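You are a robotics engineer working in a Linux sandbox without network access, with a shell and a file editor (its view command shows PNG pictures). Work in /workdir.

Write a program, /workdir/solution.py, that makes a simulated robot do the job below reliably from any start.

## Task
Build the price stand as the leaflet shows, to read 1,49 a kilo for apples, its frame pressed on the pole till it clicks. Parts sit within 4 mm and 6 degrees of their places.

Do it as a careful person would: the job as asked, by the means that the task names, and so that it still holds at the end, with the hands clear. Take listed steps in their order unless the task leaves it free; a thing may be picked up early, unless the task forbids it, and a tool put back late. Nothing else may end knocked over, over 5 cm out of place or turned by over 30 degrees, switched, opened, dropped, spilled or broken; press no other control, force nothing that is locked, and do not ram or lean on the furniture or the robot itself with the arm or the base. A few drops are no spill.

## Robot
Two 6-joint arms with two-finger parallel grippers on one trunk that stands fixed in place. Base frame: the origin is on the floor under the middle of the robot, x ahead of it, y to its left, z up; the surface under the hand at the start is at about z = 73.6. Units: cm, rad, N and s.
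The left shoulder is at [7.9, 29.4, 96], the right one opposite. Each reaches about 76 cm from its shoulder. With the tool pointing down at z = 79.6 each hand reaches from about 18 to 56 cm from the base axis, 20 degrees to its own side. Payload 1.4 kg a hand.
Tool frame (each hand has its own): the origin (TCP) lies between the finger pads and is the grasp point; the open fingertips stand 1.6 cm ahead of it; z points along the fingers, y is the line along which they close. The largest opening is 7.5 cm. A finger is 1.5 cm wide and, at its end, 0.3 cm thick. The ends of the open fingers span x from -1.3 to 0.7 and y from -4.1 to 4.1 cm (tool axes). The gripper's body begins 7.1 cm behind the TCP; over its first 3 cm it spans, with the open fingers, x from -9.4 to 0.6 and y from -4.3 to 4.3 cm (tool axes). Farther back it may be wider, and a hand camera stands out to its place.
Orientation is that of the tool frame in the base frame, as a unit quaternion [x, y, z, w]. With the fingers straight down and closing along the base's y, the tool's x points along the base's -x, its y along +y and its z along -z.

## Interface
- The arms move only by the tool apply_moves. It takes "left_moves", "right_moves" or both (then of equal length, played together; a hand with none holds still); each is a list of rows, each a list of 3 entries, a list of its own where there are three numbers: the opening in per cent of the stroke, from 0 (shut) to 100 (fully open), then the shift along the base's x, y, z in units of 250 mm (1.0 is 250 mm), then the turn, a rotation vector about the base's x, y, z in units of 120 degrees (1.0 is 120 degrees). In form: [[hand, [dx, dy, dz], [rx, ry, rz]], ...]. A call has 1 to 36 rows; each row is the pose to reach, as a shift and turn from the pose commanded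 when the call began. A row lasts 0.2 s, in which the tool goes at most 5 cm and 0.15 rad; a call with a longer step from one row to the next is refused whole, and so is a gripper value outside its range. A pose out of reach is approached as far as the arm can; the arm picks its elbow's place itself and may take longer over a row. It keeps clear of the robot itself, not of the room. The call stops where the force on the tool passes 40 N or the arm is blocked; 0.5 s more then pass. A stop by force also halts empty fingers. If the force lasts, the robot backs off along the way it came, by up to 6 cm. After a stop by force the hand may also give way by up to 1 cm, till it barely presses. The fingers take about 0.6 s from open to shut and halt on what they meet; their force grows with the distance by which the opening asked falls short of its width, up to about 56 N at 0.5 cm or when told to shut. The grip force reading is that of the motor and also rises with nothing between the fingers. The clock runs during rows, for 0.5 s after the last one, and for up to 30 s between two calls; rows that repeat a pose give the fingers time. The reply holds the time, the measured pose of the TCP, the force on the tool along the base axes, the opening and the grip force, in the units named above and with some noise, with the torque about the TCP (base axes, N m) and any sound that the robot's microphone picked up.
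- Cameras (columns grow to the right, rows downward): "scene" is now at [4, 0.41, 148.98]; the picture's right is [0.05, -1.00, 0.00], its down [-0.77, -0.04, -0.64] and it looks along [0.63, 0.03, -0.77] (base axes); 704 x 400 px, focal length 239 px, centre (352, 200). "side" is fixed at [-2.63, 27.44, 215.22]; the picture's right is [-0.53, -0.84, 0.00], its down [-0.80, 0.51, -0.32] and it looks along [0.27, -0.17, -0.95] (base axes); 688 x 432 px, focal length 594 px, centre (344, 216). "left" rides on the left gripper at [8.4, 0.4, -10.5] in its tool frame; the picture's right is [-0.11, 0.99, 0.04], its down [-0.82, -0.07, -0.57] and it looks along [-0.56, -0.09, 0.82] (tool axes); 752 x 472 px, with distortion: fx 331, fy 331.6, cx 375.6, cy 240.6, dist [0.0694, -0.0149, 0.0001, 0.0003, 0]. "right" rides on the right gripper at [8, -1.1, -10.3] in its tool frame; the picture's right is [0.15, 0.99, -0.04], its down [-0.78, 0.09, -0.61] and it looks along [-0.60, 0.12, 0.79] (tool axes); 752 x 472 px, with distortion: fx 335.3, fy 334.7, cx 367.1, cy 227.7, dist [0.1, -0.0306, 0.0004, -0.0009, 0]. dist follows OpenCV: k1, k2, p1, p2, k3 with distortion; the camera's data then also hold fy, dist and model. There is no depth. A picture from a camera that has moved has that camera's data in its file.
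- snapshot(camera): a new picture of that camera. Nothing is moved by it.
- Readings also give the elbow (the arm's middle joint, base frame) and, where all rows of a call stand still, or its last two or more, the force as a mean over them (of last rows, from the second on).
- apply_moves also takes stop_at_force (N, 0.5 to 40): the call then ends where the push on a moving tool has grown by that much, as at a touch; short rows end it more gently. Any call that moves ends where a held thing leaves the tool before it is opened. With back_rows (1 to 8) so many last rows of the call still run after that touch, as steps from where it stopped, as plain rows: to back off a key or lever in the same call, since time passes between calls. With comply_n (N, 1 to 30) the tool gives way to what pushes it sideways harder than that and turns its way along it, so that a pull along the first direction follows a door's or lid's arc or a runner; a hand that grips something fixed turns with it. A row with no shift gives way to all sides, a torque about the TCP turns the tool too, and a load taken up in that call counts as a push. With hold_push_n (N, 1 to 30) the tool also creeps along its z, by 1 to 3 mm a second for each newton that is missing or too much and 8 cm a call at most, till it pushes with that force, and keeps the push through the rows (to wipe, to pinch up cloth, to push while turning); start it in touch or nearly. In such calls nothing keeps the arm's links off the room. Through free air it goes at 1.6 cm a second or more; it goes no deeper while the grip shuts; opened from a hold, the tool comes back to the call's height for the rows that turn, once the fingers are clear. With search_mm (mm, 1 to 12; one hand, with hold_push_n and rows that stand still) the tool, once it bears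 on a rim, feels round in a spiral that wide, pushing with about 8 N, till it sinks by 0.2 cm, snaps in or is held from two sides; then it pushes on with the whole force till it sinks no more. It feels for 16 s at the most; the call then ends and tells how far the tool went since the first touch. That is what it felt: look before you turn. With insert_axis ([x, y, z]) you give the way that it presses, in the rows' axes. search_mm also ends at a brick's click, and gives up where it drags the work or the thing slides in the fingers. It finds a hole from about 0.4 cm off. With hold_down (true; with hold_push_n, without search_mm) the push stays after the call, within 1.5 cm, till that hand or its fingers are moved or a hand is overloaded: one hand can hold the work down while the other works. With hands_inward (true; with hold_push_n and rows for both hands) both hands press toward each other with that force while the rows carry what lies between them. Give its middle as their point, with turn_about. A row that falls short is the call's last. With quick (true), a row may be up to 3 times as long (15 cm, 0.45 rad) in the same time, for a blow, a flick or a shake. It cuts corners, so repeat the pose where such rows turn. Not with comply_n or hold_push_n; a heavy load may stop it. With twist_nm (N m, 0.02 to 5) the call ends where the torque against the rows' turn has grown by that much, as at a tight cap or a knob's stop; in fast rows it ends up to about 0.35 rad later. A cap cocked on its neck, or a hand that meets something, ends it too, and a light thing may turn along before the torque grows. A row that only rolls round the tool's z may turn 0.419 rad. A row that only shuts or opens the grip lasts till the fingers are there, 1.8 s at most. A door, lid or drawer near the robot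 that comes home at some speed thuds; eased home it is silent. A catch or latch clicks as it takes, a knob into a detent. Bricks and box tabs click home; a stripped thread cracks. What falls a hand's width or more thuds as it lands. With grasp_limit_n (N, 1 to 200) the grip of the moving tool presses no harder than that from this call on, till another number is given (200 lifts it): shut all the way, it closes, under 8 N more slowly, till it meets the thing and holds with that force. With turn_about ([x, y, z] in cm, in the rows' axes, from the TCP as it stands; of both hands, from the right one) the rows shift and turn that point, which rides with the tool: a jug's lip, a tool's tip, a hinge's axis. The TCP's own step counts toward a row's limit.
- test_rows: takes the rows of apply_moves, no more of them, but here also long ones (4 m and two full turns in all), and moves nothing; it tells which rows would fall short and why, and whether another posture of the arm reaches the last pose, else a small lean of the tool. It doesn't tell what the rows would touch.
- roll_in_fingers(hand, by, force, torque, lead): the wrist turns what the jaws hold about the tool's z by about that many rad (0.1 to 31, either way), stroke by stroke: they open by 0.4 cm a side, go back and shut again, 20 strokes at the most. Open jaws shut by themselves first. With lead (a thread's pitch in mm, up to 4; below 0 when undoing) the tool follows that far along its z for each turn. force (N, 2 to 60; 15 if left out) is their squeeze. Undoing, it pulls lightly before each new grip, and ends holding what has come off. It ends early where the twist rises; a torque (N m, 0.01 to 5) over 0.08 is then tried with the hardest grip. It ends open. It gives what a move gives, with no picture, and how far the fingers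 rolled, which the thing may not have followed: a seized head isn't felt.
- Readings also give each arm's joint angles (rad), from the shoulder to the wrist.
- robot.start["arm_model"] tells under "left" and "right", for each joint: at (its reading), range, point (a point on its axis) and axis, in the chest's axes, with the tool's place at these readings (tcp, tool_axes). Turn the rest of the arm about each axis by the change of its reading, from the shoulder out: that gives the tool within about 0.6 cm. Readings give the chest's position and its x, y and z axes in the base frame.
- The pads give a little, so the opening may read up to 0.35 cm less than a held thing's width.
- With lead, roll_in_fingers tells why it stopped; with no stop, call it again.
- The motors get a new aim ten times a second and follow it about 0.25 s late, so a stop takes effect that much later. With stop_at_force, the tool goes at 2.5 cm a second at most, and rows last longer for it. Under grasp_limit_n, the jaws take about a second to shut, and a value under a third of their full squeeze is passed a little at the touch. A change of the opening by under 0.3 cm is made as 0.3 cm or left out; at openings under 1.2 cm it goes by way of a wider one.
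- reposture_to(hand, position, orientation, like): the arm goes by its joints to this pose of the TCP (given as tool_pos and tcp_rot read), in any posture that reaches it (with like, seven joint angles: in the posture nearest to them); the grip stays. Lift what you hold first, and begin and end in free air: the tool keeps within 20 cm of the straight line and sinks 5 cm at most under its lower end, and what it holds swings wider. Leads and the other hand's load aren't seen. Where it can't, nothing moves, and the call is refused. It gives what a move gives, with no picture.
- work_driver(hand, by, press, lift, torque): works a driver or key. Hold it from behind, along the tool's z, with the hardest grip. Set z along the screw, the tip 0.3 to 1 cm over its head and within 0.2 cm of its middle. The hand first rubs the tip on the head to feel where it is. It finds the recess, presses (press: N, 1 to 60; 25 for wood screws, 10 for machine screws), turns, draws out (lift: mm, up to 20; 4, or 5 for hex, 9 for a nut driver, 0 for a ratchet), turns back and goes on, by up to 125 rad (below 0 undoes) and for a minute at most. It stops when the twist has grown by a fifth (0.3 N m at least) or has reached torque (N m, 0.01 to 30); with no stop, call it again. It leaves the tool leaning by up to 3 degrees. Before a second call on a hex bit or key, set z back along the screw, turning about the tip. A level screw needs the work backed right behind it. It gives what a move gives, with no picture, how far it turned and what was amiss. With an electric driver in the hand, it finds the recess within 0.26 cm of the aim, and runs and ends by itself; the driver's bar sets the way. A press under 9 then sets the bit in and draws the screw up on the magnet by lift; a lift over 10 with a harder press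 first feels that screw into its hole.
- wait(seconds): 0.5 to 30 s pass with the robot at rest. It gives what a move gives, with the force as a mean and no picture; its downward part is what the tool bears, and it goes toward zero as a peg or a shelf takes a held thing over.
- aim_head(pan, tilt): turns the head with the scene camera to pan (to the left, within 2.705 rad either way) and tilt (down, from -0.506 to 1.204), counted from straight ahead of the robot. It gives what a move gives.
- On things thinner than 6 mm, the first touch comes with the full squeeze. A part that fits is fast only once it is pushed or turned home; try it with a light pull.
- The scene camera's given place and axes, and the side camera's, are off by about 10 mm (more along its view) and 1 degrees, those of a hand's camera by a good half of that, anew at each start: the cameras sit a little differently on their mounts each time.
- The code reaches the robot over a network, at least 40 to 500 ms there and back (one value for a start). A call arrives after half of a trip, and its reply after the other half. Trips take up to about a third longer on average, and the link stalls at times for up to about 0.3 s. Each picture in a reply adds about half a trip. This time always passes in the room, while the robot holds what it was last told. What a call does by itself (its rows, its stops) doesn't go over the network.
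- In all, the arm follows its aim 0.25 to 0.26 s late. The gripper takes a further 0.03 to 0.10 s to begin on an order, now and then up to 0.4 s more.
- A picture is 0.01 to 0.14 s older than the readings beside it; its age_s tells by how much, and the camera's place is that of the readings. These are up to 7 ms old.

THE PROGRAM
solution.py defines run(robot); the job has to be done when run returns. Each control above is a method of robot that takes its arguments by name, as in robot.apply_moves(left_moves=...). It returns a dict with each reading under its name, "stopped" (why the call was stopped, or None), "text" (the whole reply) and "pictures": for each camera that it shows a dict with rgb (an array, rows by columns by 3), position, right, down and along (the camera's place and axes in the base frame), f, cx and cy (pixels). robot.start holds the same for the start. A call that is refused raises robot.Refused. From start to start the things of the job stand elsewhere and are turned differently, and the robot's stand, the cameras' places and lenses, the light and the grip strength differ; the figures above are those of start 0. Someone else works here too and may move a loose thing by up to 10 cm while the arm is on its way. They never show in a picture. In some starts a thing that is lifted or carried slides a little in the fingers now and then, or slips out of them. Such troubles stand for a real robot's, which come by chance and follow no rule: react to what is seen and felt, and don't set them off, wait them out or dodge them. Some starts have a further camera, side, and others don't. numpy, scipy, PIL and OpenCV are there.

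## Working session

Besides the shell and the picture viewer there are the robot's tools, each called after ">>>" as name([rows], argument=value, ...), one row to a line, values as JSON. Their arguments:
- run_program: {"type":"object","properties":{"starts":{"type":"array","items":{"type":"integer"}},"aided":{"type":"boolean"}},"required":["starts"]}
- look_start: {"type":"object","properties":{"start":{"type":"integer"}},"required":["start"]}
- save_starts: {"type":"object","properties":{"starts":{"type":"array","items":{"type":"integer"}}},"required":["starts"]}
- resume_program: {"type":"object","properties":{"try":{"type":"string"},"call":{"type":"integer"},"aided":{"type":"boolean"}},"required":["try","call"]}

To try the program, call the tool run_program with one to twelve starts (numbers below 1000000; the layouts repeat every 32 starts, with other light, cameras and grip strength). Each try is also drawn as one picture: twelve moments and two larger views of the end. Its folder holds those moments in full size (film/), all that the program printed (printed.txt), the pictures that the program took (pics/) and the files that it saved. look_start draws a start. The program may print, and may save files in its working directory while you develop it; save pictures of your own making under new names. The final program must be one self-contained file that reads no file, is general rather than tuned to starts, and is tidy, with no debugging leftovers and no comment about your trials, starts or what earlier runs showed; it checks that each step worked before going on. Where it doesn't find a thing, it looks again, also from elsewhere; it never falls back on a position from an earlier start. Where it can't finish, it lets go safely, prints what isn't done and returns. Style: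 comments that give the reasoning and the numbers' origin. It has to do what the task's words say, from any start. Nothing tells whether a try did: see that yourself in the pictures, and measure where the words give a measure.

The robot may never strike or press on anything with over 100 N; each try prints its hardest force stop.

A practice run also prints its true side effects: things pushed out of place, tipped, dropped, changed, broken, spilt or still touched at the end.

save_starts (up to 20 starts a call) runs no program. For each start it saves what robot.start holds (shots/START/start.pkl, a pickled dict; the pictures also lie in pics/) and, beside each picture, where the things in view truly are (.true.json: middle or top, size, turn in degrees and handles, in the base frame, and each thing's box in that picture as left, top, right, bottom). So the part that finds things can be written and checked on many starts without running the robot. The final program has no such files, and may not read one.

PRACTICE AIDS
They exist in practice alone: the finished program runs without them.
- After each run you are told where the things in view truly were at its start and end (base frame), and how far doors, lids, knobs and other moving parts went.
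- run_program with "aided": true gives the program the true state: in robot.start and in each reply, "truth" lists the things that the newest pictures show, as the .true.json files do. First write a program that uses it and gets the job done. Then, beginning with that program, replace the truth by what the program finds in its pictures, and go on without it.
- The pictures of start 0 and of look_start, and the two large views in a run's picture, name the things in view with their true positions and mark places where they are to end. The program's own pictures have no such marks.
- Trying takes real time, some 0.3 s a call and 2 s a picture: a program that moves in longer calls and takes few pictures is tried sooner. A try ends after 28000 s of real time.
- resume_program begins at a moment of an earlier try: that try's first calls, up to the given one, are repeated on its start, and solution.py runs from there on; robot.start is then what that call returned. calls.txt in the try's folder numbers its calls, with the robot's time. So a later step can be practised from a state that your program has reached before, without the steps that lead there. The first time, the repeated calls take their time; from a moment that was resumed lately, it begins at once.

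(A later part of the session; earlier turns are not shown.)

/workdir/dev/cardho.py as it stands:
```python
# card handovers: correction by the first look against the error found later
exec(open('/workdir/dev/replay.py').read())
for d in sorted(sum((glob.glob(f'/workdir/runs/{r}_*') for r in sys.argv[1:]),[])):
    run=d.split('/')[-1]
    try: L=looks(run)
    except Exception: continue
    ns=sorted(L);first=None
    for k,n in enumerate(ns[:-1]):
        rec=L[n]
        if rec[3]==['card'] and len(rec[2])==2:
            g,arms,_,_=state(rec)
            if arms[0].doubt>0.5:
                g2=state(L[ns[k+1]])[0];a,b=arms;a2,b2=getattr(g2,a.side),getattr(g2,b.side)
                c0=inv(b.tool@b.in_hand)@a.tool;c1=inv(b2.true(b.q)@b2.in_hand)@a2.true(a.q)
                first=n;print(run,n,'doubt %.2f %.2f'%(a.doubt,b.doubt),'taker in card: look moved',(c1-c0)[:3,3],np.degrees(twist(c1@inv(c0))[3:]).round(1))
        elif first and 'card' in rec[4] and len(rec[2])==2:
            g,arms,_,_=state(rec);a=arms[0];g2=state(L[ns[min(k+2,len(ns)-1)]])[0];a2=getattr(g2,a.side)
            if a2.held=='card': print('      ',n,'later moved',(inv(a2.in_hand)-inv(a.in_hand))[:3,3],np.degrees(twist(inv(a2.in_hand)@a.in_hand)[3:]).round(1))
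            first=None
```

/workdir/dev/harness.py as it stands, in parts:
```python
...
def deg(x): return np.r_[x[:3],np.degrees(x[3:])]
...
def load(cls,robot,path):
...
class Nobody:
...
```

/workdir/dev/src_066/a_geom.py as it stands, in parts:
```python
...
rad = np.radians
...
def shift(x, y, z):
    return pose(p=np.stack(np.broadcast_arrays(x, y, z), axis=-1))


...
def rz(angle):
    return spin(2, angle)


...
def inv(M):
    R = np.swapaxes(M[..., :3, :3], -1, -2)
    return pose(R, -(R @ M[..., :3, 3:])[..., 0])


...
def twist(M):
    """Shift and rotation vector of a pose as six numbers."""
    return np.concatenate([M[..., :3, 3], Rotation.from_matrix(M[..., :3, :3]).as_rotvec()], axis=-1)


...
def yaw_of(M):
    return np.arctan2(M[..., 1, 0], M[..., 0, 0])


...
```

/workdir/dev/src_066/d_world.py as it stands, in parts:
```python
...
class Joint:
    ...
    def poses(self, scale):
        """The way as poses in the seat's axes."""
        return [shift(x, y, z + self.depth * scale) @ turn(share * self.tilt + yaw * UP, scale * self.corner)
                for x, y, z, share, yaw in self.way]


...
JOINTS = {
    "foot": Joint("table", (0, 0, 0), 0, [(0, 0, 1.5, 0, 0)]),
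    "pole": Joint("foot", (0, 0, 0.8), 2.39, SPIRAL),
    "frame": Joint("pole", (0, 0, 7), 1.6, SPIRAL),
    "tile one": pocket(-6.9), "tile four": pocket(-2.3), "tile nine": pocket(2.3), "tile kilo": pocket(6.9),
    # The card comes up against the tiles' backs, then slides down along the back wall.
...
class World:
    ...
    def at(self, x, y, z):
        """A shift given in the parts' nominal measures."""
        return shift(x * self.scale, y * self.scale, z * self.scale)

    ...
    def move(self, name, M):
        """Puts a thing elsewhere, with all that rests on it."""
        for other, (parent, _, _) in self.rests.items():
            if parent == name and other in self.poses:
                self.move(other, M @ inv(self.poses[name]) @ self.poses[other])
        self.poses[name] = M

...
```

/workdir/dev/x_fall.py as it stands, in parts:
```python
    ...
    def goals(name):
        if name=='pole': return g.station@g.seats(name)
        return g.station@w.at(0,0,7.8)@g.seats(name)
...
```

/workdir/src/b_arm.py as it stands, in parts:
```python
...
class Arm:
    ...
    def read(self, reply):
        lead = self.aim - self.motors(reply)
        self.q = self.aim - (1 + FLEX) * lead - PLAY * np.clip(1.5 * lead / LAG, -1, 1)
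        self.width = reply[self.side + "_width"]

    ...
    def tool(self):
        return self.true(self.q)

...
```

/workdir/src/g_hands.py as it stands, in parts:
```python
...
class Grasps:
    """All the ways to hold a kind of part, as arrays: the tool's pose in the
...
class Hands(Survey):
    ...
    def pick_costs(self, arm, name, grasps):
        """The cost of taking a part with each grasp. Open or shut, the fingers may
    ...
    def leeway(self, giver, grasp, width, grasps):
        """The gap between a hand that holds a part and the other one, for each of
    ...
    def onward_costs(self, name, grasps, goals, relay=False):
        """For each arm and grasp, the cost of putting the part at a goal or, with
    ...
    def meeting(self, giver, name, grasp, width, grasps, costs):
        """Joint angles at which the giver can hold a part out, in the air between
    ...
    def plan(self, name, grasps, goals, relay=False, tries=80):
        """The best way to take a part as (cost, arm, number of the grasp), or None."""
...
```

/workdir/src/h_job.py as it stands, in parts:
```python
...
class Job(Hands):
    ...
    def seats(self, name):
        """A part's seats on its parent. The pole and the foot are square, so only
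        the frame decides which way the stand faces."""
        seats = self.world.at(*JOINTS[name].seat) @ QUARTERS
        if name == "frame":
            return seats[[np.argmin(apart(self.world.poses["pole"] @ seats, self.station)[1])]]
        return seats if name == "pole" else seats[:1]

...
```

```bash
cd /workdir && cat src/b_arm.py; cat dev/harness.py; cat dev/build.sh dev/quiet.py
```

```text
# ------------------------------------------------------------------ the arms
# Link lengths and joint ranges are those of robot.start["arm_model"], counted
# from the upright arm: base turn, shoulder, elbow, wrist pitch, yaw and roll.

SHOULDER = {"left": vec(6, 30, 96), "right": vec(6, -30, 96)}
UPPER, FORE, CRANK = 26.4, np.hypot(6, 24.5), np.arctan2(6, 24.5)
WRIST, TCP = 7.4, vec(4.4, 0, 16.63)
LOWEST = vec(-2.0, -1.536, CRANK + 0.2, -1.536, -1.536, -2.059)
HIGHEST = vec(2.0, 2.059, 3.054, 1.536, 1.536, 2.059)
STROKE = 7.5
DOWN, QUARTERS = ry(np.pi), rz(np.arange(4) * np.pi / 2)
# Each joint is a spring with dry friction: it rests about LAG short of its aim,
# and cannot step less than STICK. SPRING is its stiffness in N cm per rad.
LAG = vec(0.01, 0.031, 0.021, 0.025, 0.021, 0.016)
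STICK = 0.004
SPRING = vec(8000, 8000, 8000, 1000, 1000, 1000)
# The readings are the motors'. By the cameras, a link trails its motor by FLEX of
# the motor's own lag, and by PLAY where gravity doesn't take the backlash up.
FLEX, PLAY = 0.07, vec(0.0025, 0, 0, 0.001, 0.0015, 0.0015)
# What the readings may be off by, at the tool; measured against the cameras.
READING = vec(0.6, 0.6, 0.6, 0.04, 0.04, 0.04)
# Most of that stems from fixed offsets, about this large, of the six joints, the
# tool and the arm's foot. SCATTER is the rest, which changes with the posture.
OFFSETS = np.r_[0.01, 0.01, 0.01, 0.02, 0.02, 0.02, READING / 4, 0.4, 0.4, 0.4]
SCATTER = vec(0.3, 0.3, 0.3, 0.008, 0.008, 0.008)


class Trouble(Exception):
    """A step did not work; the text tells why."""


def links(side, q):
    """Poses of upper arm, forearm, wrist link and tool."""
    a, b, c, d, e, f = np.moveaxis(q, -1, 0)
    upper = shift(*SHOULDER[side]) @ rz(a) @ shift(2, 0, 0) @ ry(b)
    fore = upper @ shift(0, 0, UPPER) @ ry(c)
    wrist = fore @ shift(-6, 0, 24.5) @ ry(d)
    return upper, fore, wrist, wrist @ shift(0, 0, WRIST) @ rx(e) @ rz(f) @ shift(*TCP)


def forward(side, q):
    return links(side, q)[3]


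def inverse(side, M, offsets=0):
    """Joint angles for a tool pose, and their slack: how far they stay from the
    joints' ends and from the stretched arm, in cm of the tool's way."""
    x, y, z = np.moveaxis(M[..., :3, 3] - M[..., :3, :3] @ TCP - SHOULDER[side], -1, 0)
    a = np.arctan2(y, x)
    N = rz(-a) @ M
    pitch = np.arctan2(N[..., 0, 2], N[..., 2, 2]) % (2 * np.pi)
    out, up = np.hypot(x, y) - 2 - WRIST * np.sin(pitch), z - WRIST * np.cos(pitch)
    bend = np.arccos(np.clip((out ** 2 + up ** 2 - UPPER ** 2 - FORE ** 2) / (2 * UPPER * FORE), -1, 1))
    b = np.arctan2(out, up) - np.arctan2(FORE * np.sin(bend), UPPER + FORE * np.cos(bend))
    q = np.stack([a, b, bend + CRANK, pitch - b - bend - CRANK, -np.arcsin(np.clip(N[..., 1, 2], -1, 1)),
                  np.arctan2(N[..., 1, 0], N[..., 1, 1])], axis=-1) - offsets
    room = 20 * (np.minimum(q - LOWEST, HIGHEST - q) - LAG)
    room[..., 2] = np.minimum(UPPER + FORE - 0.3 - np.hypot(out, up), 20 * (HIGHEST[2] - q[..., 2]))
    return q, room.min(-1)


def friction(q):
    """The shoulder's friction grows with the arm's leverage on it."""
    return vec(1, 0.65 + 0.63 * max(np.sin(q[1]), -0.2), 1, 1, 1, 1)


def finger_corners(width):
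    """One finger as two convex pieces, measured in the hand camera's pictures:
    x, thickness behind the pad and z in the tool's axes."""
    waist = [[0.76, 0, -1.4], [0.76, 0.62, -1.4], [-2.9, 0, -1.4], [-2.9, 0.4, -1.4]]
    tip = [[x, y, 1.57] for x in (-0.55, 0.55) for y in (0, 0.28)] + [[-1.8, 0, 0.15], [-1.8, 0.3, 0.15]]
    root = [[0.92, 2.1, -5.1], [0.8, 2.4, -7], [0.8, 0, -7], [-6.6, 0, -7], [-6.6, 1.5, -7]]
    return [np.array(piece + waist) + [0, width / 2, 0] for piece in (tip, root)]


# Balls (x, y, z, radius) that cover the links, sized from the head camera's
# pictures with up to 1 cm to spare. A finger's y counts from its pad.
SHOULDER_BALL = [[2, 0, 0, 5.8]]
LINK_BALLS = [[[0, 0, 13, 5], [0, 0, 20, 5.5]],
              [[-2, 0, 0, 7.5], [-6, 0, 7, 5.5], [-6, 0, 13, 5], [-6, 0, 19, 5]],
              [[0, 0, 0, 5.5], [0, 0, WRIST, 5], [-4.3, 0, WRIST, 5.2]]]
BODY_BALLS = [[-4.4, 0, -13, 4.5]] + [[x, y, -9.6, 3.2] for x in (-1.8, -7) for y in (-2, 2)]
FINGER_BALLS = [[0.3, 0.1, 1.35, 0.27], [-0.35, 0.1, 1.35, 0.27], [0.3, 0.15, 0.5, 0.35], [-1.1, 0.1, 0.5, 0.35],
                [0.3, 0.25, -0.6, 0.4], [-0.9, 0.2, -0.6, 0.4], [-2, 0.2, -0.6, 0.4],
                [0.3, 0.45, -2, 0.55], [-1.2, 0.4, -2, 0.55], [-2.7, 0.4, -2, 0.55], [-4, 0.5, -2, 0.55],
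                [0, 0.8, -3.6, 0.85], [-1.7, 0.7, -3.6, 0.85], [-3.5, 0.6, -3.6, 0.85], [-5.5, 0.8, -3.6, 0.85],
                [-0.4, 1.3, -5.7, 1.3], [-2.8, 1.2, -5.7, 1.3], [-5, 1.1, -5.7, 1.3], [-7.5, 1.1, -5.7, 1.2],
                [-0.8, 1.2, -8, 1.7], [-4.2, 1.2, -8, 1.7], [-7.5, 1.2, -8, 1.7]]


def placed(M, balls):
    balls = np.asarray(balls, float)
    centres = apply(M, balls[:, :3])
    return np.concatenate([centres, np.broadcast_to(balls[:, 3:], centres.shape[:-1] + (1,))], axis=-1)


class Arm:
    """One arm: what it was told, where it reads to be and where it truly is."""

    def __init__(self, robot, side):
        self.robot, self.side = robot, side
        self.aim, self.opening = self.motors(robot.start), STROKE
        self.read(robot.start)
        self.lag = np.array([-LAG, LAG])    # for moving down and up; learned as it goes
        self.mount = self.given_mount = inv(forward(side, self.q)) @ camera_pose(robot.start["pictures"][side])
        self.forget()
        self.held, self.in_hand = None, None    # a part's name, and its pose in the tool's axes
        self.grasp = None                   # the tool's planned pose in that part's axes
        self.firm = None                    # the opening at which it was gripped
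        self.load = 0                       # that part's weight, N
        self.setbacks = 0                   # the troubles since it was gripped
        self.view = None                    # its camera's last picture
        self.other = None                   # the other arm
        self.heard = ""                     # the sounds during its moves since the last grasp

    def forget(self):
        """Takes the readings for true again."""
        self.foot, self.offsets = np.eye(4), np.zeros(6)
        self.error = self.usual = np.eye(4)     # the tool's own offset, in this posture and on the whole
        self.checked = None                     # the read pose at which the true one was last seen
        self.sightings = []                     # joint angles, and what they told of the offsets

    def snapshot(self):
        self.view = View(self.robot.snapshot(camera=self.side)["pictures"][self.side])
        return self.view

    def motors(self, reply):
        R = Rotation.from_quat(reply[self.side + "_tcp_rot"]).as_matrix()
        return inverse(self.side, pose(R, reply[self.side + "_tool_pos"]))[0]

    def read(self, reply):
        lead = self.aim - self.motors(reply)
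        self.q = self.aim - (1 + FLEX) * lead - PLAY * np.clip(1.5 * lead / LAG, -1, 1)
        self.width = reply[self.side + "_width"]

    def true(self, q):
        return self.foot @ forward(self.side, q + self.offsets) @ self.error

    @property
    def tool(self):
        return self.true(self.q)

    @property
    def camera(self):
        return self.tool @ self.mount

    @property
    def doubt(self):
        """How much of the readings' error may be new since it was last seen."""
        if self.checked is None:
            return 2.0      # at first the things' places are as unsure
        distance, angle = apart(self.checked, forward(self.side, self.q))
        return min(0.2 + distance / 25 + angle / 0.8, 1.0)

    def seen_at(self, camera, checked):
        """Notes where pictures put the hand's camera. If that was checked against
        other things, the fixed offsets are fitted anew to all postures so far."""
        tool, read = camera @ inv(self.mount), forward(self.side, self.q)
        if checked:
            joints = twist(inv(read) @ forward(self.side, self.q + 1e-4 * np.eye(6))).T / 1e-4
            rows = np.c_[np.c_[joints, np.eye(6), adjoint(inv(read))[:, :3]] * OFFSETS, twist(inv(read) @ tool)]
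            self.sightings = [s for s in self.sightings if norm(s[0] - self.q) > 0.3] + [(self.q, rows / SCATTER[:, None])]
            rows = np.vstack([rows for _, rows in self.sightings] + [np.eye(15, 16)])
            fitted = OFFSETS * np.linalg.lstsq(rows[:, :-1], rows[:, -1], rcond=None)[0]
            self.offsets, self.usual, self.foot, self.checked = fitted[:6], untwist(fitted[6:12]), shift(*fitted[12:]), read
        self.error = inv(self.foot @ forward(self.side, self.q + self.offsets)) @ tool

    def squared(self):
        """The held part's pose in the tool, put flat between the pads."""
        off = inv(self.in_hand @ self.grasp)
        return inv(self.grasp @ shift(off[0, 3], 0, off[2, 3]) @ ry(np.arctan2(off[0, 2], off[2, 2])))

    def joints(self, tool):
        return inverse(self.side, inv(self.foot) @ tool @ inv(self.error), self.offsets)

    def hand(self, tool, width, load=()):
        """The hand's balls at a tool pose, with those of a load in the tool's axes."""
        lens = apply(self.mount, [0, 0, -0.8])
        parts = [placed(tool, [*BODY_BALLS, [*lens, 2.6], [*(lens + [0, 0, -10]) / 2, 1.5], *load])]
        parts += [placed(tool @ shift(0, s * width / 2, 0), np.array(FINGER_BALLS) * [1, s, 1, 1]) for s in (1, -1)]
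        return np.concatenate(parts, axis=-2)

    def balls(self, q, width, load=()):
        """Nine balls for the links, seven for the hand's body, then the rest."""
        *arm, tool = (self.foot @ M for M in links(self.side, q + self.offsets))
        parts = [placed(M, balls) for M, balls in zip(arm, LINK_BALLS)]
        return np.concatenate(parts + [self.hand(tool @ self.error, width, load)], axis=-2)

    def send(self, aims):
        """Plays joint aims as rows, split where they would be too long."""
        aims = np.clip(aims, LOWEST + 0.003, HIGHEST - 0.003)
        while len(aims):
            rows = [self.aim]
            for aim in aims:
                distance, angle = apart(forward(self.side, rows[-1]), forward(self.side, aim))
                rows += list(np.linspace(rows[-1], aim, int(max(distance / 4.2, angle / 0.13)) + 2)[1:])
            start, goals = forward(self.side, self.aim), forward(self.side, np.array(rows[1:37]))
            shifts, turns = (goals - start)[:, :3, 3] / 25, twist(goals @ inv(start))[:, 3:] / rad(120)
            moves = [[100 * self.opening / STROKE, s.tolist(), t.tolist()] for s, t in zip(shifts, turns)]
            reply = self.robot.apply_moves(**{self.side + "_moves": moves})
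            self.aim, aims = rows[:37][-1], rows[37:]
            self.heard += str(reply.get("heard", ""))
            self.read(reply)
            if reply["stopped"] or "out of reach" in reply["text"] or reply[self.side + "_joint angles"][3] < CRANK:
                short = reply["stopped"] or np.abs(self.aim - self.q).max() > 0.2
                self.reset(reply)
                self.other.reset(reply)
                if short:
                    raise Trouble(f"the {self.side} arm was stopped ({reply['stopped'] or 'out of reach'})")

    def reset(self, reply):
        """A stop, or a row that falls short, changes the poses from which both
        arms' rows count. So the present pose is commanded outright. An elbow that
        is bent the wrong way only comes back by way of the straight arm."""
        aims = [np.clip(self.motors(reply), LOWEST + 0.01, HIGHEST - 0.01)]
        if reply[self.side + "_joint angles"][3] < CRANK:
            base, shoulder, _, *wrist = aims[0]
            aims = [vec(base, shoulder - 0.1, CRANK + bend, *wrist) for bend in (0, 0.25)]
        for self.aim in aims:
            M = forward(self.side, self.aim)
            with contextlib.suppress(self.robot.Refused):
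                reply = self.robot.reposture_to(hand=self.side, position=M[:3, 3].tolist(), like=reply[self.side + "_joint angles"],
                                                orientation=Rotation.from_matrix(M[:3, :3]).as_quat().tolist())
        self.read(reply)

    def bend(self, q, force):
        """How far the aims must lead for the tool to push upward with that force."""
        levers = (forward(self.side, q + 1e-4 * np.eye(6)) - forward(self.side, q))[:, 2, 3] / 1e-4
        return (1 + FLEX) * force * levers / SPRING

    def skid(self):
        """Which way the held part's lower end slides for each cm that the arm is
        sent on after that has touched down, since the wrist gives most."""
        way = ((self.true(self.q + self.bend(self.q, 0.1)) - self.tool) @ self.in_hand)[:3, 3]
        return way / way[2] - UP

    def follow(self, path, free=True):
        """Takes the joints along a path. Each aim leads by its joint's lag, and a
        joint with next to nothing to do is left stuck. A move through free air
        shows the lags anew."""
        aims, at, way = [], self.q.copy(), np.zeros(6, int)
        lag = self.lag * friction(at)
        lead = np.clip(self.aim - at - self.bend(at, self.load), *(0.7 * lag + 0.3 * lag[::-1]))
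        for q in path:
            moves = np.abs(q - at) > 0.75 * STICK
            rising = (q > at).astype(int)
            extra = 0.2 * (2 * rising - 1) * np.abs(self.bend(q, self.load))    # a load adds friction
            lead = np.where(moves, self.lag[rising, range(6)] * friction(q) + extra, lead)
            if not aims:    # take up the slack first, so that all joints start together
                aims.append(at + 0.8 * lead + self.bend(at, self.load))
            at, way = np.where(moves, q, at), np.where(moves, 2 * rising - 1, way)
            aims.append(at + lead + self.bend(q, self.load))
        self.send(aims + aims[-1:])
        if free and apart(forward(self.side, self.q), forward(self.side, at))[0] > 3:
            raise Trouble(f"the {self.side} arm didn't get where it was sent")
        if free and self.load < 3:
            for j in np.flatnonzero(way):
                self.lag[int(way[j] > 0), j] += 0.25 * np.clip(at[j] - self.q[j], -0.015, 0.015)
            self.lag = np.clip(self.lag, [-1.7 * LAG, 0.4 * LAG], [-0.4 * LAG, 1.7 * LAG])

    def press(self, force):
        """Pushes straight down with that force and lets up again."""
        bend, lag = self.bend(self.q, -force), self.lag * friction(self.q)
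        lead = np.where(np.abs(bend) > STICK, lag[(bend > 0).astype(int), range(6)], lag.mean(0))
        self.send([self.q + lead + share * bend for share in (0, 0.25, 0.5, 0.75, 1, 1, 1, 1, 0.5)]
                  + [self.q + lag.mean(0)] * 2)

    def travel(self, corners):
        """Goes straight in joint space from corner to corner, easing in and out."""
        path = []
        for a, b in zip([self.q] + corners, corners):
            poses = forward(self.side, np.linspace(a, b, 9))
            distance, angle = apart(poses[:-1], poses[1:])
            n = int(np.maximum(distance / 2.5, angle / 0.09).sum()) + 2
            path += [a + (b - a) * (1 - np.cos(np.pi * k / n)) / 2 for k in range(1, n + 1)]
        self.follow(path)
        if self.doubt > 0.9:
            self.error = self.usual

    def trace(self, corners, step, free=False):
        """Moves the true tool along straight lines from pose to pose. It pauses at
        each, since the trailing joints would cut the corner."""
        path, slack = self.joints(np.array([M for a, b in zip([self.tool] + corners, corners)
                                            for M in [*straight(a, b, step), b, b, b]][:-3]))
        if slack[-1] < -0.8:
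            raise Trouble(f"the {self.side} hand can't reach that far")
        self.follow(path, free)

    def line(self, *corners, step=1.0):
        """Straight moves through free air."""
        self.trace(list(corners), step, free=True)

    def settle(self, tool, tolerance, at=np.eye(4)):
        """Brings the tool within a tolerance: three lengths and three angles, of
        the pose `at` that rides on it. Stuck joints stay put exactly, so each try
        moves only the set of joints that promises the least miss, counting 2 mrad
        of scatter for every joint that moves."""
        for _ in range(5):
            back = inv(self.tool @ at)
            miss = twist(back @ tool @ at) / tolerance
            if norm(miss) < 1:
                return
            J = (twist(back @ self.true(self.q + 1e-4 * np.eye(6)) @ at) / tolerance).T / 1e-4
            options = [(miss @ miss, np.zeros(6))]
            for chosen in map(np.array, itertools.product((False, True), repeat=6)):
                step = np.zeros(6)
                step[chosen] = np.linalg.lstsq(J[:, chosen], miss, rcond=None)[0]
                inside = (self.q + step > LOWEST + LAG) & (self.q + step < HIGHEST - LAG)
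                if np.all((np.abs(step) > STICK)[chosen]) and np.all(inside[chosen]):
                    options.append((np.sum((J @ step - miss) ** 2) + np.sum((0.002 * J[:, chosen]) ** 2), step))
            step = min(options, key=lambda option: option[0])[1]
            if not step.any():
                return
            before, goal = self.tool, self.true(self.q + step)
            self.follow([self.q + step])
            if apart(before, goal)[0] > 0.6 + 3 * apart(before, self.tool)[0]:      # something is in the way
                return

    def grip(self, opening):
        self.opening = float(np.clip(opening, 0, STROKE))
        self.follow([self.q])
        self.send([self.aim])       # the fingers may begin late; a row that is theirs alone waits for them


def camera_pose(picture):
    U, _, V = np.linalg.svd(np.stack([picture[k] for k in ("right", "down", "along")], axis=1))
    return pose(U @ V, picture["position"])


import json,re,pickle,os,time,glob,traceback
np.set_printoptions(precision=2,suppress=True,linewidth=200)
exec(open('/workdir/dev/bundle.py').read())
exec(open('/workdir/dev/truthworld.py').read())
class Proxy:
    def __init__(s,r,n=0): s.r=r;s.n=n;s.start=r.start;s.Refused=r.Refused;s.truth={t['name']:t for t in r.start.get('truth',[])};s.verbose=False
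    def __getattr__(s,k):
        f=getattr(s.r,k)
        def call(**kw):
            s.n+=1
            try: rep=s.rep=f(**kw)
            except s.Refused as e: print(f'   [{s.n}] {k}: NOTE refused',e);s.n-=1;raise
            for t in rep.get('truth') or []: s.truth[t['name']]=t
            t=rep.get('text','')
            odd=[l for l in t.split('\n') if l and not re.match(r"(left|right)(_\w+|_mean force|_joint angles| joints allow a turn about the tool's z of):|chest |head pan|t:|truth|taken|stops so far",l)]
            if rep.get('stopped') or odd: print(f'   [{s.n}] {k}: NOTE',odd)
            for side in ('left','right'):
                if rep.get(side+'_joint angles',[1]*7)[3]<0.3: print(f'   [{s.n}] {k}: NOTE elbow',side,rep[side+'_joint angles'][3])
            return rep
        return call
def deg(x): return np.r_[x[:3],np.degrees(x[3:])]
_look=Rig.look
def look(self,arms,names,focus=(),**kw):
    before={n:self.place(n) for n in names};e0={a.side:a.tool for a in arms};d=[round(float(a.doubt),2) for a in arms];t=time.time();self.last=None
    with open('looks.pkl','ab') as fh: pickle.dump((self.robot.n,dumps(self),[a.side for a in arms],names,focus,kw),fh)
    try: r=_look(self,arms,names,focus,**kw)
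    finally:
        f=self.last
        if f is not None:
            print(f' look[{self.robot.n}] {"+".join(a.side[0] for a in arms)} doubt{d} {time.time()-t:.1f}s S{self.shares}',' '.join(f'{n.split()[-1]}:'+'/'.join(f'{f.quality(n,v)[0]:.2f}' for v in f.views) for n in names),
              *[f'd{a.side[0]}{deg(twist(inv(e0[a.side])@a.tool))}' for a in arms],*[f'd_{n}{deg(twist(inv(before[n])@self.place(n)))}' for n in focus])
            for v in f.views: cv2.imwrite(f'k{self.robot.n:03d}{v[0]}.jpg',draw(f,v,2,True)[...,::-1],[1,88])
    return r
Rig.look=look
import sys,types
_m=sys.modules['sol']=types.ModuleType('sol')
for _k,_v in list(globals().items()):
    if isinstance(_v,type) and _v.__module__==__name__: _v.__module__='sol';setattr(_m,_k,_v)
def dumps(g):
    r,last,sh=g.robot,getattr(g,'last',None),g.world.shapes;g.robot=g.left.robot=g.right.robot=g.last=g.world.shapes=None
    vs=[a.view for a in g.arms];g.left.view=g.right.view=None
    b=pickle.dumps((r.n,g.__dict__));g.left.view,g.right.view=vs;g.robot=g.left.robot=g.right.robot=r;g.last=last;g.world.shapes=sh
    return b
def save(g,tag):
    open(f'state_{tag}.pkl','wb').write(dumps(g));print(f'== checkpoint {tag} at call {g.robot.n}')
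def load(cls,robot,path):
    n,d=pickle.loads(open(path,'rb').read() if isinstance(path,str) else path);g=cls.__new__(cls);g.__dict__=d
    g.robot=g.left.robot=g.right.robot=Proxy(robot,n);g.world.shapes=World(g.world.scale,0).shapes
    g.left.other,g.right.other=g.right,g.left
    for a in g.arms:
        for k,v in dict(sightings=[],foot=np.eye(4),usual=np.eye(4),offsets=np.zeros(6)).items(): a.__dict__.setdefault(k,v)
    for k,(p,s,seat) in g.world.rests.items():
        for S in (ON_TABLE,ENTERED,SEATED,LYING,STANDING):
            if tuple(s)==S: g.world.rests[k]=(p,S,seat)
    return g
def resume(robot,run,n):
    "state as it was before the look that began after call n"
    fh=open(glob.glob(f'/workdir/runs/{run}*')[0]+'/looks.pkl','rb')
    while True:
        r=pickle.load(fh)
        if r[0]==n: break
    g=load(Job,robot,r[1]);return g,[getattr(g,s) for s in r[2]],r[3],r[4]
_follow=Arm.follow
def follow(self,path,*a):
    q0=self.q.copy();lag=self.lag.copy();r=_follow(self,path,*a)
    with open('moves.pkl','ab') as fh: pickle.dump((self.robot.n,self.side,q0,np.array(path),self.q.copy(),self.aim.copy(),lag,self.held),fh)
    d=deg(twist(inv(forward(self.side,path[-1]))@forward(self.side,self.q)))
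    print(f'   mv[{self.robot.n}] {self.side[0]} {sys._getframe(1).f_code.co_name} {apart(forward(self.side,q0),forward(self.side,path[-1]))[0]:.1f} miss',(forward(self.side,self.q)-forward(self.side,path[-1]))[:3,3],'q',np.round(1000*(self.q-path[-1])).astype(int),'F',self.robot.rep[self.side+'_ft_force'],*(['w%.2f'%self.width] if len(path)==1 else []))
    return r
Arm.follow=follow
def states(run):
    fh=open(glob.glob(f'/workdir/runs/{run}*')[0]+'/looks.pkl','rb');out={}
    while True:
        try: r=pickle.load(fh)
        except EOFError: return out
        out[r[0]]=r
class Nobody:
    Refused=Exception;start={}
def offline(run,n=None):
    S=states(run);g=load(Job,Nobody(),S[max(k for k in S if n is None or k<=n)][1])
    for a in g.arms: a.__dict__.setdefault('load',0)
    return g

def moves(run):
    fh=open(glob.glob(f'/workdir/runs/{run}*')[0]+'/moves.pkl','rb');out=[]
    while True:
        try: out.append(pickle.load(fh))
        except EOFError: return out

def checkpoint(robot,pattern):
    for path in glob.glob(f'/workdir/runs/{pattern}'):
        g=load(Job,robot,path)
        if all(np.abs(a.motors(robot.start)-a.q).max()<0.012 for a in g.arms):
            print(path)
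            for a in g.arms: a.reset(robot.start)
            return g

def note(self,*a):
    if a[0]=="mark": return save(self,a[1].split()[-1])
    if len(a)==4 and np.shape(a[1])==(4,4): print('    cand',a[0],a[1][:3,3],'yaw %.0f up %.2f col %.2f edge %.2f'%(np.degrees(yaw_of(a[1])),a[1][2,2],a[2],a[3]))
    else: print(*[deg(x) if np.shape(x)==(6,) else np.round(x,2) if not isinstance(x,str) else x for x in a])
    if a[0]=='=====': save(self,'before_'+a[1].split()[-1]);print('time %.0f'%(time.time()-T0))
T0=time.time()
Survey.note=note
_seek=Survey.seek
def seek(self,views,v,name,*a):
    t=time.time();r=_seek(self,views,v,name,*a);print(f' seek[{self.robot.n}]',name,v,r,'%.1fs'%(time.time()-t),self.world.rests.get(name,[0])[0])
    if name in('tile 6',) or len(views)==1 and (v!='scene' or 'tile one' in self.world.poses):
        f=self.scene([n for n in self.world.poses if not self.holder(n)],views);f.match(2)
        for k in views: cv2.imwrite(f'k{self.robot.n:03d}s{k[0]}.jpg',draw(f,k,2,True)[...,::-1],[1,88])
    return r
Survey.seek=seek
_figure=Survey.figure
def figure(self,views,v,name):
    r=_figure(self,views,v,name);print(' figure',name,v,r);return r
Survey.figure=figure
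def run(robot):
    g=Job(Proxy(robot));g.build();save(g,'end');print('time %.0f'%(time.time()-T0),'calls',g.robot.n)
#!/bin/bash
# build.sh [harness]: solution.py = sources (+ a development harness)
cd /workdir; cat src/*.py $@ > solution.py; python3 -m py_compile solution.py && wc -l solution.py
_run=run
def run(robot):
    out=sys.stdout
    with open('log.txt','w',buffering=1) as sys.stdout:
        try: _run(robot)
        except BaseException: traceback.print_exc(file=sys.stdout);print('CRASH',traceback.format_exc()[-300:],file=out)
    sys.stdout=out
```

```bash
cd /workdir && ls runs/068_start574 runs/068_start574/film; tail -15 runs/068_start574/printed.txt
```

```text
runs/068_start574:
calls.txt
film
film.png
k008l.jpg
k010r.jpg
k010sl.jpg
k010sr.jpg
k010ss.jpg
k013r.jpg
k015r.jpg
k019r.jpg
k023r.jpg
k026r.jpg
k033r.jpg
k036l.jpg
k038l.jpg
k040l.jpg
k046l.jpg
k050l.jpg
k050r.jpg
k053l.jpg
k053r.jpg
k064l.jpg
k064r.jpg
k072l.jpg
k072r.jpg
k075l.jpg
k077l.jpg
k080l.jpg
k085l.jpg
k087l.jpg
k090l.jpg
k090r.jpg
k093l.jpg
k093r.jpg
k096l.jpg
k096r.jpg
k106r.jpg
k112l.jpg
k112r.jpg
k115l.jpg
k115r.jpg
k122l.jpg
k122r.jpg
k131l.jpg
k131r.jpg
k135r.jpg
k137r.jpg
k139r.jpg
k144r.jpg
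k149l.jpg
k149r.jpg
k152l.jpg
k152r.jpg
k158l.jpg
k158r.jpg
k166l.jpg
k166r.jpg
k170r.jpg
k172r.jpg
k175r.jpg
k179r.jpg
k184l.jpg
k184r.jpg
k187l.jpg
k187r.jpg
k195l.jpg
k195r.jpg
k203l.jpg
k203r.jpg
k207r.jpg
k209r.jpg
k211r.jpg
k217r.jpg
k222l.jpg
k222r.jpg
k225l.jpg
k225r.jpg
k232l.jpg
k232r.jpg
k240l.jpg
k240r.jpg
k244r.jpg
k246r.jpg
k248r.jpg
k257r.jpg
k262l.jpg
k262r.jpg
k265l.jpg
k265r.jpg
k272l.jpg
k272r.jpg
k280l.jpg
k280r.jpg
k285ss.jpg
k287l.jpg
k287sl.jpg
k290ss.jpg
k292l.jpg
k292sl.jpg
k295ss.jpg
k297l.jpg
k297sl.jpg
k300ss.jpg
k302l.jpg
k302sl.jpg
k305ss.jpg
k307l.jpg
k307sl.jpg
k310ss.jpg
k312l.jpg
k312sl.jpg
k315ss.jpg
k317l.jpg
k317sl.jpg
k320ss.jpg
k322l.jpg
k322sl.jpg
log.txt
looks.pkl
moves.pkl
pics
printed.txt
solution.py
state_before_card.pkl
state_before_foot.pkl
state_before_four.pkl
state_before_frame.pkl
state_before_kilo.pkl
state_before_nine.pkl
state_before_one.pkl
state_before_pole.pkl
state_before_survey.pkl
state_end.pkl
state_four.pkl
state_frame.pkl
state_kilo.pkl
state_nine.pkl
state_one.pkl
state_pole.pkl

runs/068_start574/film:
00_0s.png
01_26s.png
02_99s.png
03_135s.png
04_183s.png
05_233s.png
06_331s.png
07_416s.png
08_519s.png
09_644s.png
10_760s.png
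11_814s.png
```

```bash
cd /workdir && cat > /tmp/c1.py <<'E'
exec(open('/workdir/dev/replay.py').read())
run=sys.argv[1]
for tag in ('before_foot','before_card','end'):
    g=load(Job,Nobody(),f'/workdir/runs/{run}/state_{tag}.pkl');w=g.world
    if tag=='before_foot':
        g.daring=0
        st=load(Job,Nobody(),f'/workdir/runs/{run}/state_before_card.pkl')
        for n in list(JOINTS)[:-1]: w.poses[n]=st.world.poses[n];w.rests[n]=st.world.rests[n]
    G=Grasps(w,'card');goals=w.poses['frame']@g.seats('card')
    print(tag,'card',w.poses['card'][:3,3],np.degrees(yaw_of(w.poses['card'])).round(1),w.poses['card'][:3,2],'frame',goals[0][:3,3],np.degrees(yaw_of(goals[0])).round(1))
    for d in (0,0.5,1):
        g.daring=d
        puts=g.onward_costs('card',G,goals)
        for a in g.arms:
            p=g.pick_costs(a,'card',G)
            print('  daring',d,a.side,'pick',np.isfinite(p).sum(),p.min().round(1),'put',np.isfinite(puts[a]).sum(),puts[a].min().round(1),'direct',(p+puts[a]).min().round(1))
        t=time.time();print('   plan',g.plan('card',G,goals),'relay',g.plan('card',G,goals,True),time.time()-t)
E
python3 /tmp/c1.py 068_start574
```

```text
before_foot card [60.37 40.26 75.28] -83.5 [0.02 0.01 1.  ] frame [ 31.55 -26.16  85.42] -2.9
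  daring 0 left pick 2 7.9 put 0 inf direct inf
  daring 0 right pick 0 inf put 57 1.0 direct inf
   plan None relay None 1.7033917903900146
  daring 0.5 left pick 3 7.9 put 0 inf direct inf
  daring 0.5 right pick 0 inf put 57 1.0 direct inf
   plan None relay None 1.7757949829101562
  daring 1 left pick 3 7.9 put 0 inf direct inf
  daring 1 right pick 0 inf put 62 1.0 direct inf
   plan None relay None 1.7838129997253418
before_card card [60.15 39.84 75.31] -82.3 [ 0.03 -0.01  1.  ] frame [ 31.55 -26.16  85.42] -2.9
  daring 0 left pick 3 8.1 put 0 inf direct inf
  daring 0 right pick 0 inf put 57 1.0 direct inf
   plan None relay None 1.8140029907226562
  daring 0.5 left pick 3 8.1 put 0 inf direct inf
  daring 0.5 right pick 0 inf put 62 1.0 direct inf
   plan None relay None 1.8049142360687256
  daring 1 left pick 4 8.1 put 0 inf direct inf
  daring 1 right pick 0 inf put 62 1.0 direct inf
   plan None relay None 1.9550340175628662
end card [60.13 39.88 75.31] -82.2 [ 0.03 -0.01  1.  ] frame [ 31.53 -26.14  85.42] -3.0
  daring 0 left pick 3 8.2 put 0 inf direct inf
  daring 0 right pick 0 inf put 57 1.0 direct inf
   plan None relay None 1.797456979751587
  daring 0.5 left pick 3 8.2 put 0 inf direct inf
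  daring 0.5 right pick 0 inf put 62 1.0 direct inf
   plan None relay None 1.8240203857421875
  daring 1 left pick 3 8.2 put 0 inf direct inf
  daring 1 right pick 0 inf put 62 1.0 direct inf
   plan None relay None 1.7692430019378662
```

View /workdir/runs/068_start574/film.png

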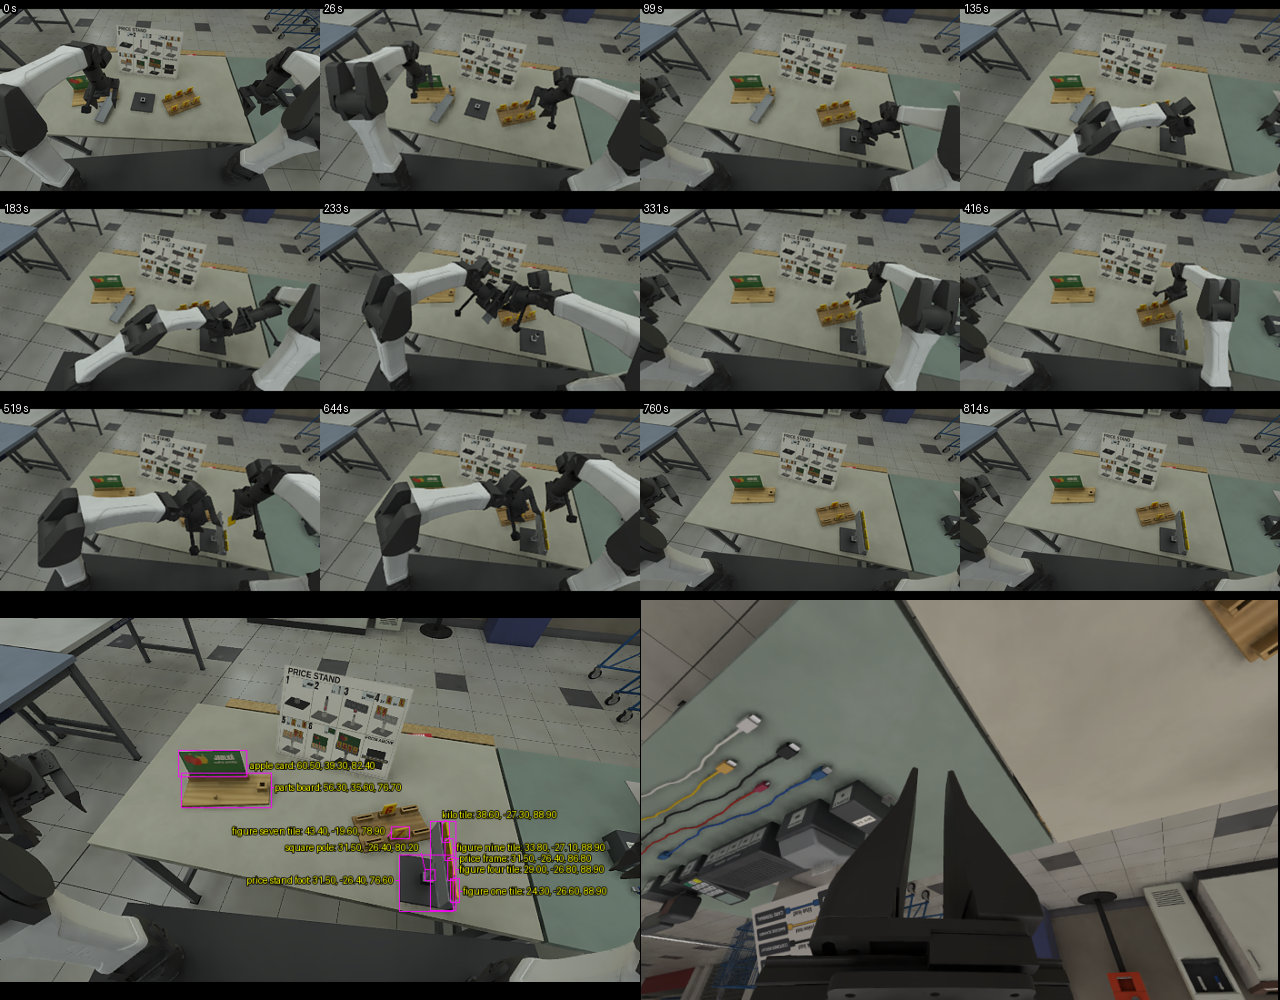

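```bash
cd /workdir && cat > /tmp/c2.py <<'E'
exec(open('/workdir/dev/replay.py').read())
run=sys.argv[1]
g=load(Job,Nobody(),f'/workdir/runs/{run}/state_before_card.pkl');w=g.world;g.daring=0
G=Grasps(w,'card');goals=w.poses['frame']@g.seats('card')
def d(i): return f'{i} p{G.tool[i][:3,3]} z{G.tool[i][:3,2]} x{G.tool[i][:3,0]} lean{deg(twist(G.lean[i]))[3:]}'
p=g.pick_costs(g.left,'card',G)
for relay in (False,True):
  th=g.onward_costs('card',G,goals,relay)[g.right]
  print('relay',relay,np.isfinite(th).sum())
  for i in np.flatnonzero(np.isfinite(p)):
    gap=g.leeway(g.left,G.tool[i],G.width[i],G)
    ok=np.isfinite(th)&(gap>0.5)
    print(d(i),p[i].round(1),'ok',ok.sum(),'any gap ok',(gap>0.5).sum(),'best gap',np.where(np.isfinite(th),gap,-9).max())
    for j in np.flatnonzero(ok)[:12]: print('     ',d(j),gap[j].round(1),th[j].round(1))
    print('   meet',[g.meeting(g.left,'card',G.tool[i],G.width[i],G,th) is not None for _ in range(4)], 'any',g.meeting(g.left,'card',G.tool[i],G.width[i],G,np.zeros(len(th))) is not None)
E
python3 /tmp/c2.py 068_start574
```

```text
relay False 57
823 p[-0.35  0.   10.72] z[ 0.71  0.   -0.71] x[-0.71  0.   -0.71] lean[ 5.97  0.79 14.99] 10.7 ok 0 any gap ok 43 best gap 0.0
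   meet [False, False, False, False] any True
856 p[ 0.25  0.   10.64] z[-0.87 -0.   -0.5 ] x[ 0.5   0.   -0.87] lean[  5.97  -0.79 -14.99] 9.2 ok 0 any gap ok 41 best gap 0.0
   meet [False, False, False, False] any True
868 p[ 0.35  0.   10.72] z[-0.71 -0.   -0.71] x[ 0.71  0.   -0.71] lean[  5.97  -0.79 -14.99] 8.1 ok 0 any gap ok 43 best gap 0.0
   meet [False, False, False, False] any True
relay True 57
823 p[-0.35  0.   10.72] z[ 0.71  0.   -0.71] x[-0.71  0.   -0.71] lean[ 5.97  0.79 14.99] 10.7 ok 0 any gap ok 43 best gap 0.0
   meet [False, False, False, False] any True
856 p[ 0.25  0.   10.64] z[-0.87 -0.   -0.5 ] x[ 0.5   0.   -0.87] lean[  5.97  -0.79 -14.99] 9.2 ok 0 any gap ok 41 best gap 0.0
   meet [False, False, False, False] any True
868 p[ 0.35  0.   10.72] z[-0.71 -0.   -0.71] x[ 0.71  0.   -0.71] lean[  5.97  -0.79 -14.99] 8.1 ok 0 any gap ok 43 best gap 0.0
   meet [False, False, False, False] any True
```

```bash
cd /workdir && cat > /tmp/c3.py <<'E'
exec(open('/workdir/dev/replay.py').read())
run=sys.argv[1]
g=load(Job,Nobody(),f'/workdir/runs/{run}/state_before_card.pkl');w=g.world;g.daring=0
G=Grasps(w,'card');goals=w.poses['frame']@g.seats('card')
def d(i): return f'{i} p{G.tool[i][:3,3]} z{G.tool[i][:3,2]} x{G.tool[i][:3,0]}'
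th=g.onward_costs('card',G,goals)[g.right]
g2=shift(30,-26,goals[0][2,3])@rz(rad(-5))@w.at(0,.405,0)
f0=w.poses['foot'];w.move('foot',g2@inv(goals[0])@f0)
th2=g.onward_costs('card',G,g2[None])[g.right]
for i in (868,823):
    gap=g.leeway(g.left,G.tool[i],G.width[i],G)
    print(d(i))
    for j in np.argsort(-gap):
        if gap[j]>-1 and gap[j]!=0 and G.tool[j][2,3]>4: print('    ',d(j),gap[j].round(1),th[j].round(1),th2[j].round(1))
E
python3 /tmp/c3.py 068_start574; python3 dev/cardho.py 2>&1 | tail -5
```

```text
868 p[ 0.35  0.   10.72] z[-0.71 -0.   -0.71] x[ 0.71  0.   -0.71]
     662 p[-8.16  0.    8.01] z[ 0.87  0.   -0.5 ] x[-0.5   0.   -0.87] 4.5 inf inf
     657 p[-8.04  0.    7.96] z[ 0.97  0.   -0.26] x[-0.26  0.   -0.97] 4.3 inf inf
     12 p[-8.16  0.   10.64] z[ 0.87  0.   -0.5 ] x[-0.5   0.   -0.87] 4.1 inf inf
     652 p[-7.91  0.    7.94] z[1. 0. 0.] x[ 0.  0. -1.] 4.1 inf inf
     7 p[-8.04  0.   10.59] z[ 0.97  0.   -0.26] x[-0.26  0.   -0.97] 4.0 inf inf
     707 p[-7.91  0.    8.94] z[1. 0. 0.] x[-0.  0.  1.] 3.9 inf inf
     697 p[-7.66  0.    8.87] z[ 0.87  0.   -0.5 ] x[0.5  0.   0.87] 3.9 inf inf
     2 p[-7.91  0.   10.57] z[1. 0. 0.] x[ 0.  0. -1.] 3.9 inf inf
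     127 p[-7.91  0.   11.57] z[1. 0. 0.] x[-0.  0.  1.] 3.9 inf inf
     702 p[-7.78  0.    8.92] z[ 0.97  0.   -0.26] x[0.26 0.   0.97] 3.8 inf inf
     122 p[-7.78  0.   11.56] z[ 0.97  0.   -0.26] x[0.26 0.   0.97] 3.7 inf inf
     117 p[-7.66  0.   11.51] z[ 0.87  0.   -0.5 ] x[0.5  0.   0.87] 3.6 inf inf
     112 p[-7.56  0.   11.43] z[ 0.71  0.   -0.71] x[0.71 0.   0.71] 2.6 inf inf
     17 p[-8.26  0.   10.72] z[ 0.71  0.   -0.71] x[-0.71  0.   -0.71] 2.4 inf inf
     142 p[-4.47  0.   10.64] z[ 0.87  0.   -0.5 ] x[-0.5   0.   -0.87] 0.5 inf inf
     137 p[-4.35  0.   10.59] z[ 0.97  0.   -0.26] x[-0.26  0.   -0.97] 0.3 inf inf
     132 p[-4.22  0.   10.57] z[1. 0. 0.] x[ 0.  0. -1.] 0.2 inf inf
     257 p[-4.22  0.   11.57] z[1. 0. 0.] x[-0.  0.  1.] 0.2 inf inf
     252 p[-4.09  0.   11.56] z[ 0.97  0.   -0.26] x[0.26 0.   0.97] 0.0 inf inf
     247 p[-3.97  0.   11.51] z[ 0.87  0.   -0.5 ] x[0.5  0.   0.87] -0.0 inf inf
     22 p[-8.34  0.   10.82] z[ 0.5   0.   -0.87] x[-0.87  0.   -0.5 ] -0.6 inf 1.4
     242 p[-3.87  0.   11.43] z[ 0.71  0.   -0.71] x[0.71 0.   0.71] -0.9 inf inf
823 p[-0.35  0.   10.72] z[ 0.71  0.   -0.71] x[-0.71  0.   -0.71]
     752 p[8.16 0.   8.01] z[-0.87 -0.   -0.5 ] x[ 0.5   0.   -0.87] 4.5 inf inf
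     747 p[8.04 0.   7.96] z[-0.97 -0.   -0.26] x[ 0.26  0.   -0.97] 4.3 inf inf
     597 p[ 8.16  0.   10.64] z[-0.87 -0.   -0.5 ] x[ 0.5   0.   -0.87] 4.1 inf inf
     742 p[7.91 0.   7.94] z[-1. -0. -0.] x[ 0.  0. -1.] 4.1 inf inf
     592 p[ 8.04  0.   10.59] z[-0.97 -0.   -0.26] x[ 0.26  0.   -0.97] 4.0 inf inf
     737 p[7.91 0.   8.94] z[-1.  0. -0.] x[-0.  0.  1.] 3.9 inf inf
     727 p[7.66 0.   8.87] z[-0.87  0.   -0.5 ] x[-0.5   0.    0.87] 3.9 inf inf
     587 p[ 7.91  0.   10.57] z[-1. -0. -0.] x[ 0.  0. -1.] 3.9 inf inf
     582 p[ 7.91  0.   11.57] z[-1.  0. -0.] x[-0.  0.  1.] 3.9 inf inf
     732 p[7.78 0.   8.92] z[-0.97  0.   -0.26] x[-0.26  0.    0.97] 3.8 inf inf
     577 p[ 7.78  0.   11.56] z[-0.97  0.   -0.26] x[-0.26  0.    0.97] 3.7 inf inf
     572 p[ 7.66  0.   11.51] z[-0.87  0.   -0.5 ] x[-0.5   0.    0.87] 3.6 inf inf
     567 p[ 7.56  0.   11.43] z[-0.71  0.   -0.71] x[-0.71  0.    0.71] 2.6 inf inf
     602 p[ 8.26  0.   10.72] z[-0.71 -0.   -0.71] x[ 0.71  0.   -0.71] 2.4 inf inf
     467 p[ 4.47  0.   10.64] z[-0.87 -0.   -0.5 ] x[ 0.5   0.   -0.87] 0.5 inf inf
     462 p[ 4.35  0.   10.59] z[-0.97 -0.   -0.26] x[ 0.26  0.   -0.97] 0.3 inf inf
     457 p[ 4.22  0.   10.57] z[-1. -0. -0.] x[ 0.  0. -1.] 0.2 inf inf
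     452 p[ 4.22  0.   11.57] z[-1.  0. -0.] x[-0.  0.  1.] 0.2 inf inf
     447 p[ 4.09  0.   11.56] z[-0.97  0.   -0.26] x[-0.26  0.    0.97] 0.0 inf inf
     442 p[ 3.97  0.   11.51] z[-0.87  0.   -0.5 ] x[-0.5   0.    0.87] -0.0 inf inf
     607 p[ 8.34  0.   10.82] z[-0.5  -0.   -0.87] x[ 0.87  0.   -0.5 ] -0.6 inf inf
     437 p[ 3.87  0.   11.43] z[-0.71  0.   -0.71] x[-0.71  0.    0.71] -0.9 inf inf
```

```bash
cd /workdir && cat > /tmp/c4.py <<'E'
exec(open('/workdir/dev/replay.py').read())
for d in sorted(glob.glob('/workdir/runs/06[678]_*')):
    try: g=load(Job,Nobody(),d+'/state_before_pole.pkl');e=load(Job,Nobody(),d+'/state_end.pkl')
    except Exception as x: continue
    f=g.world.poses['foot'];s=g.station
    dy=(np.degrees(yaw_of(f)-yaw_of(s))+45)%90-45
    print(d[-12:],s[:2,3].round(),'%4.0f'%np.degrees(yaw_of(s)),(f-s)[:2,3].round(1),'%.0f'%dy,(e.world.poses['foot']-f)[:2,3].round(1))
E
python3 /tmp/c4.py
```

```text
066_start512 [30.  2.]  -45 [-0.6  1. ] -1 [-0.3  0.1]
066_start513 [30.  6.]  -45 [-0.4  0.4] 0 [-0.1  0.3]
066_start516 [32. -2.]  -45 [ 0.6 -1.4] -0 [-0.   0.4]
066_start518 [36. 30.]  -65 [-1.6 -0. ] 0 [ 0.1 -0.3]
066_start519 [ 34. -24.]  -45 [-1.8 -0.6] 0 [ 0.3 -0. ]
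066_start523 [32.  0.]  -25 [-0.6 -0.9] 0 [-0.2 -0.2]
066_start524 [34.  0.]   -5 [-1.2 -1. ] 0 [-0.3 -0.3]
066_start529 [ 28. -30.]   -5 [ 0.4 -0.5] 0 [ 0.6 -0.1]
066_start531 [32. -8.]  -45 [0.3 0.2] 0 [ 0.  -0.5]
066_start535 [28.  6.]  -65 [ 0.3 -0.2] -0 [0.5 0. ]
066_start542 [ 32. -32.]  -45 [ 0.6 -0.6] -0 [0.7 0.2]
066_start543 [ 34. -12.]  -65 [-1.  -0.1] -0 [ 0.2 -0.3]
067_start546 [30.  0.]   -5 [0.  0.1] 1 [ 0.1 -0.3]
067_start547 [30. -6.]  -45 [ 0.  -0.5] -0 [ 0.2 -0. ]
067_start549 [33. -3.]  -91 [0. 0.] 0 [-0.3 -0.1]
067_start552 [32.  0.]  -85 [-0.5 -0.3] 0 [ 0.6 -0.2]
067_start553 [30. -4.]  -45 [-0.1  0.5] -0 [ 0.3 -0.4]
067_start554 [32.  2.]   -5 [-0.8  0.4] 0 [ 0.6 -0.1]
067_start557 [32.  2.]  -25 [-0.2  0.1] 0 [ 0.1 -0.3]
067_start558 [28.  6.]  -85 [-0.4  0.1] 0 [-0.1  0. ]
067_start559 [34. -2.]  -25 [0.1 0. ] -0 [ 0.2 -0.1]
067_start560 [28. -2.]  -85 [-0.7 -1.1] -0 [ 0.1 -0.3]
067_start561 [30.  8.]  -45 [-1.   0.5] -1 [0.1 0.1]
067_start562 [28.  2.]  -85 [-0.6  0.6] -0 [ 0.1 -0. ]
068_start563 [32. -8.]  -45 [ 0.4 -0.8] 0 [-0.   0.5]
068_start564 [ 30. -26.]  -25 [-0.6  0.2] -0 [0.6 0.1]
068_start565 [39. -8.]  -93 [0. 0.] 0 [-0.   0.2]
068_start566 [28.  0.]  -85 [-0.5 -0.2] 0 [0.5 0.3]
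068_start567 [32.  0.]  -45 [0.2 0.2] -0 [0.9 0.3]
068_start568 [32. 10.]   -5 [-0.3 -0.2] -1 [0.2 0.1]
068_start569 [34.  0.]   -5 [0.  0.1] 0 [0.2 0.3]
068_start570 [35. -2.] -101 [0. 0.] 0 [-0.1  0. ]
068_start571 [34. -6.]  -45 [ 0.5 -1.1] 0 [0.6 0.3]
068_start572 [28.  4.]   -5 [ 0.3 -0.5] 0 [0.5 0.3]
068_start573 [32. -4.]  -45 [-0.   0.3] -0 [ 0.3 -0.1]
068_start574 [ 30. -26.]   -5 [ 0.3 -0.2] 0 [ 1.1 -0.3]
```

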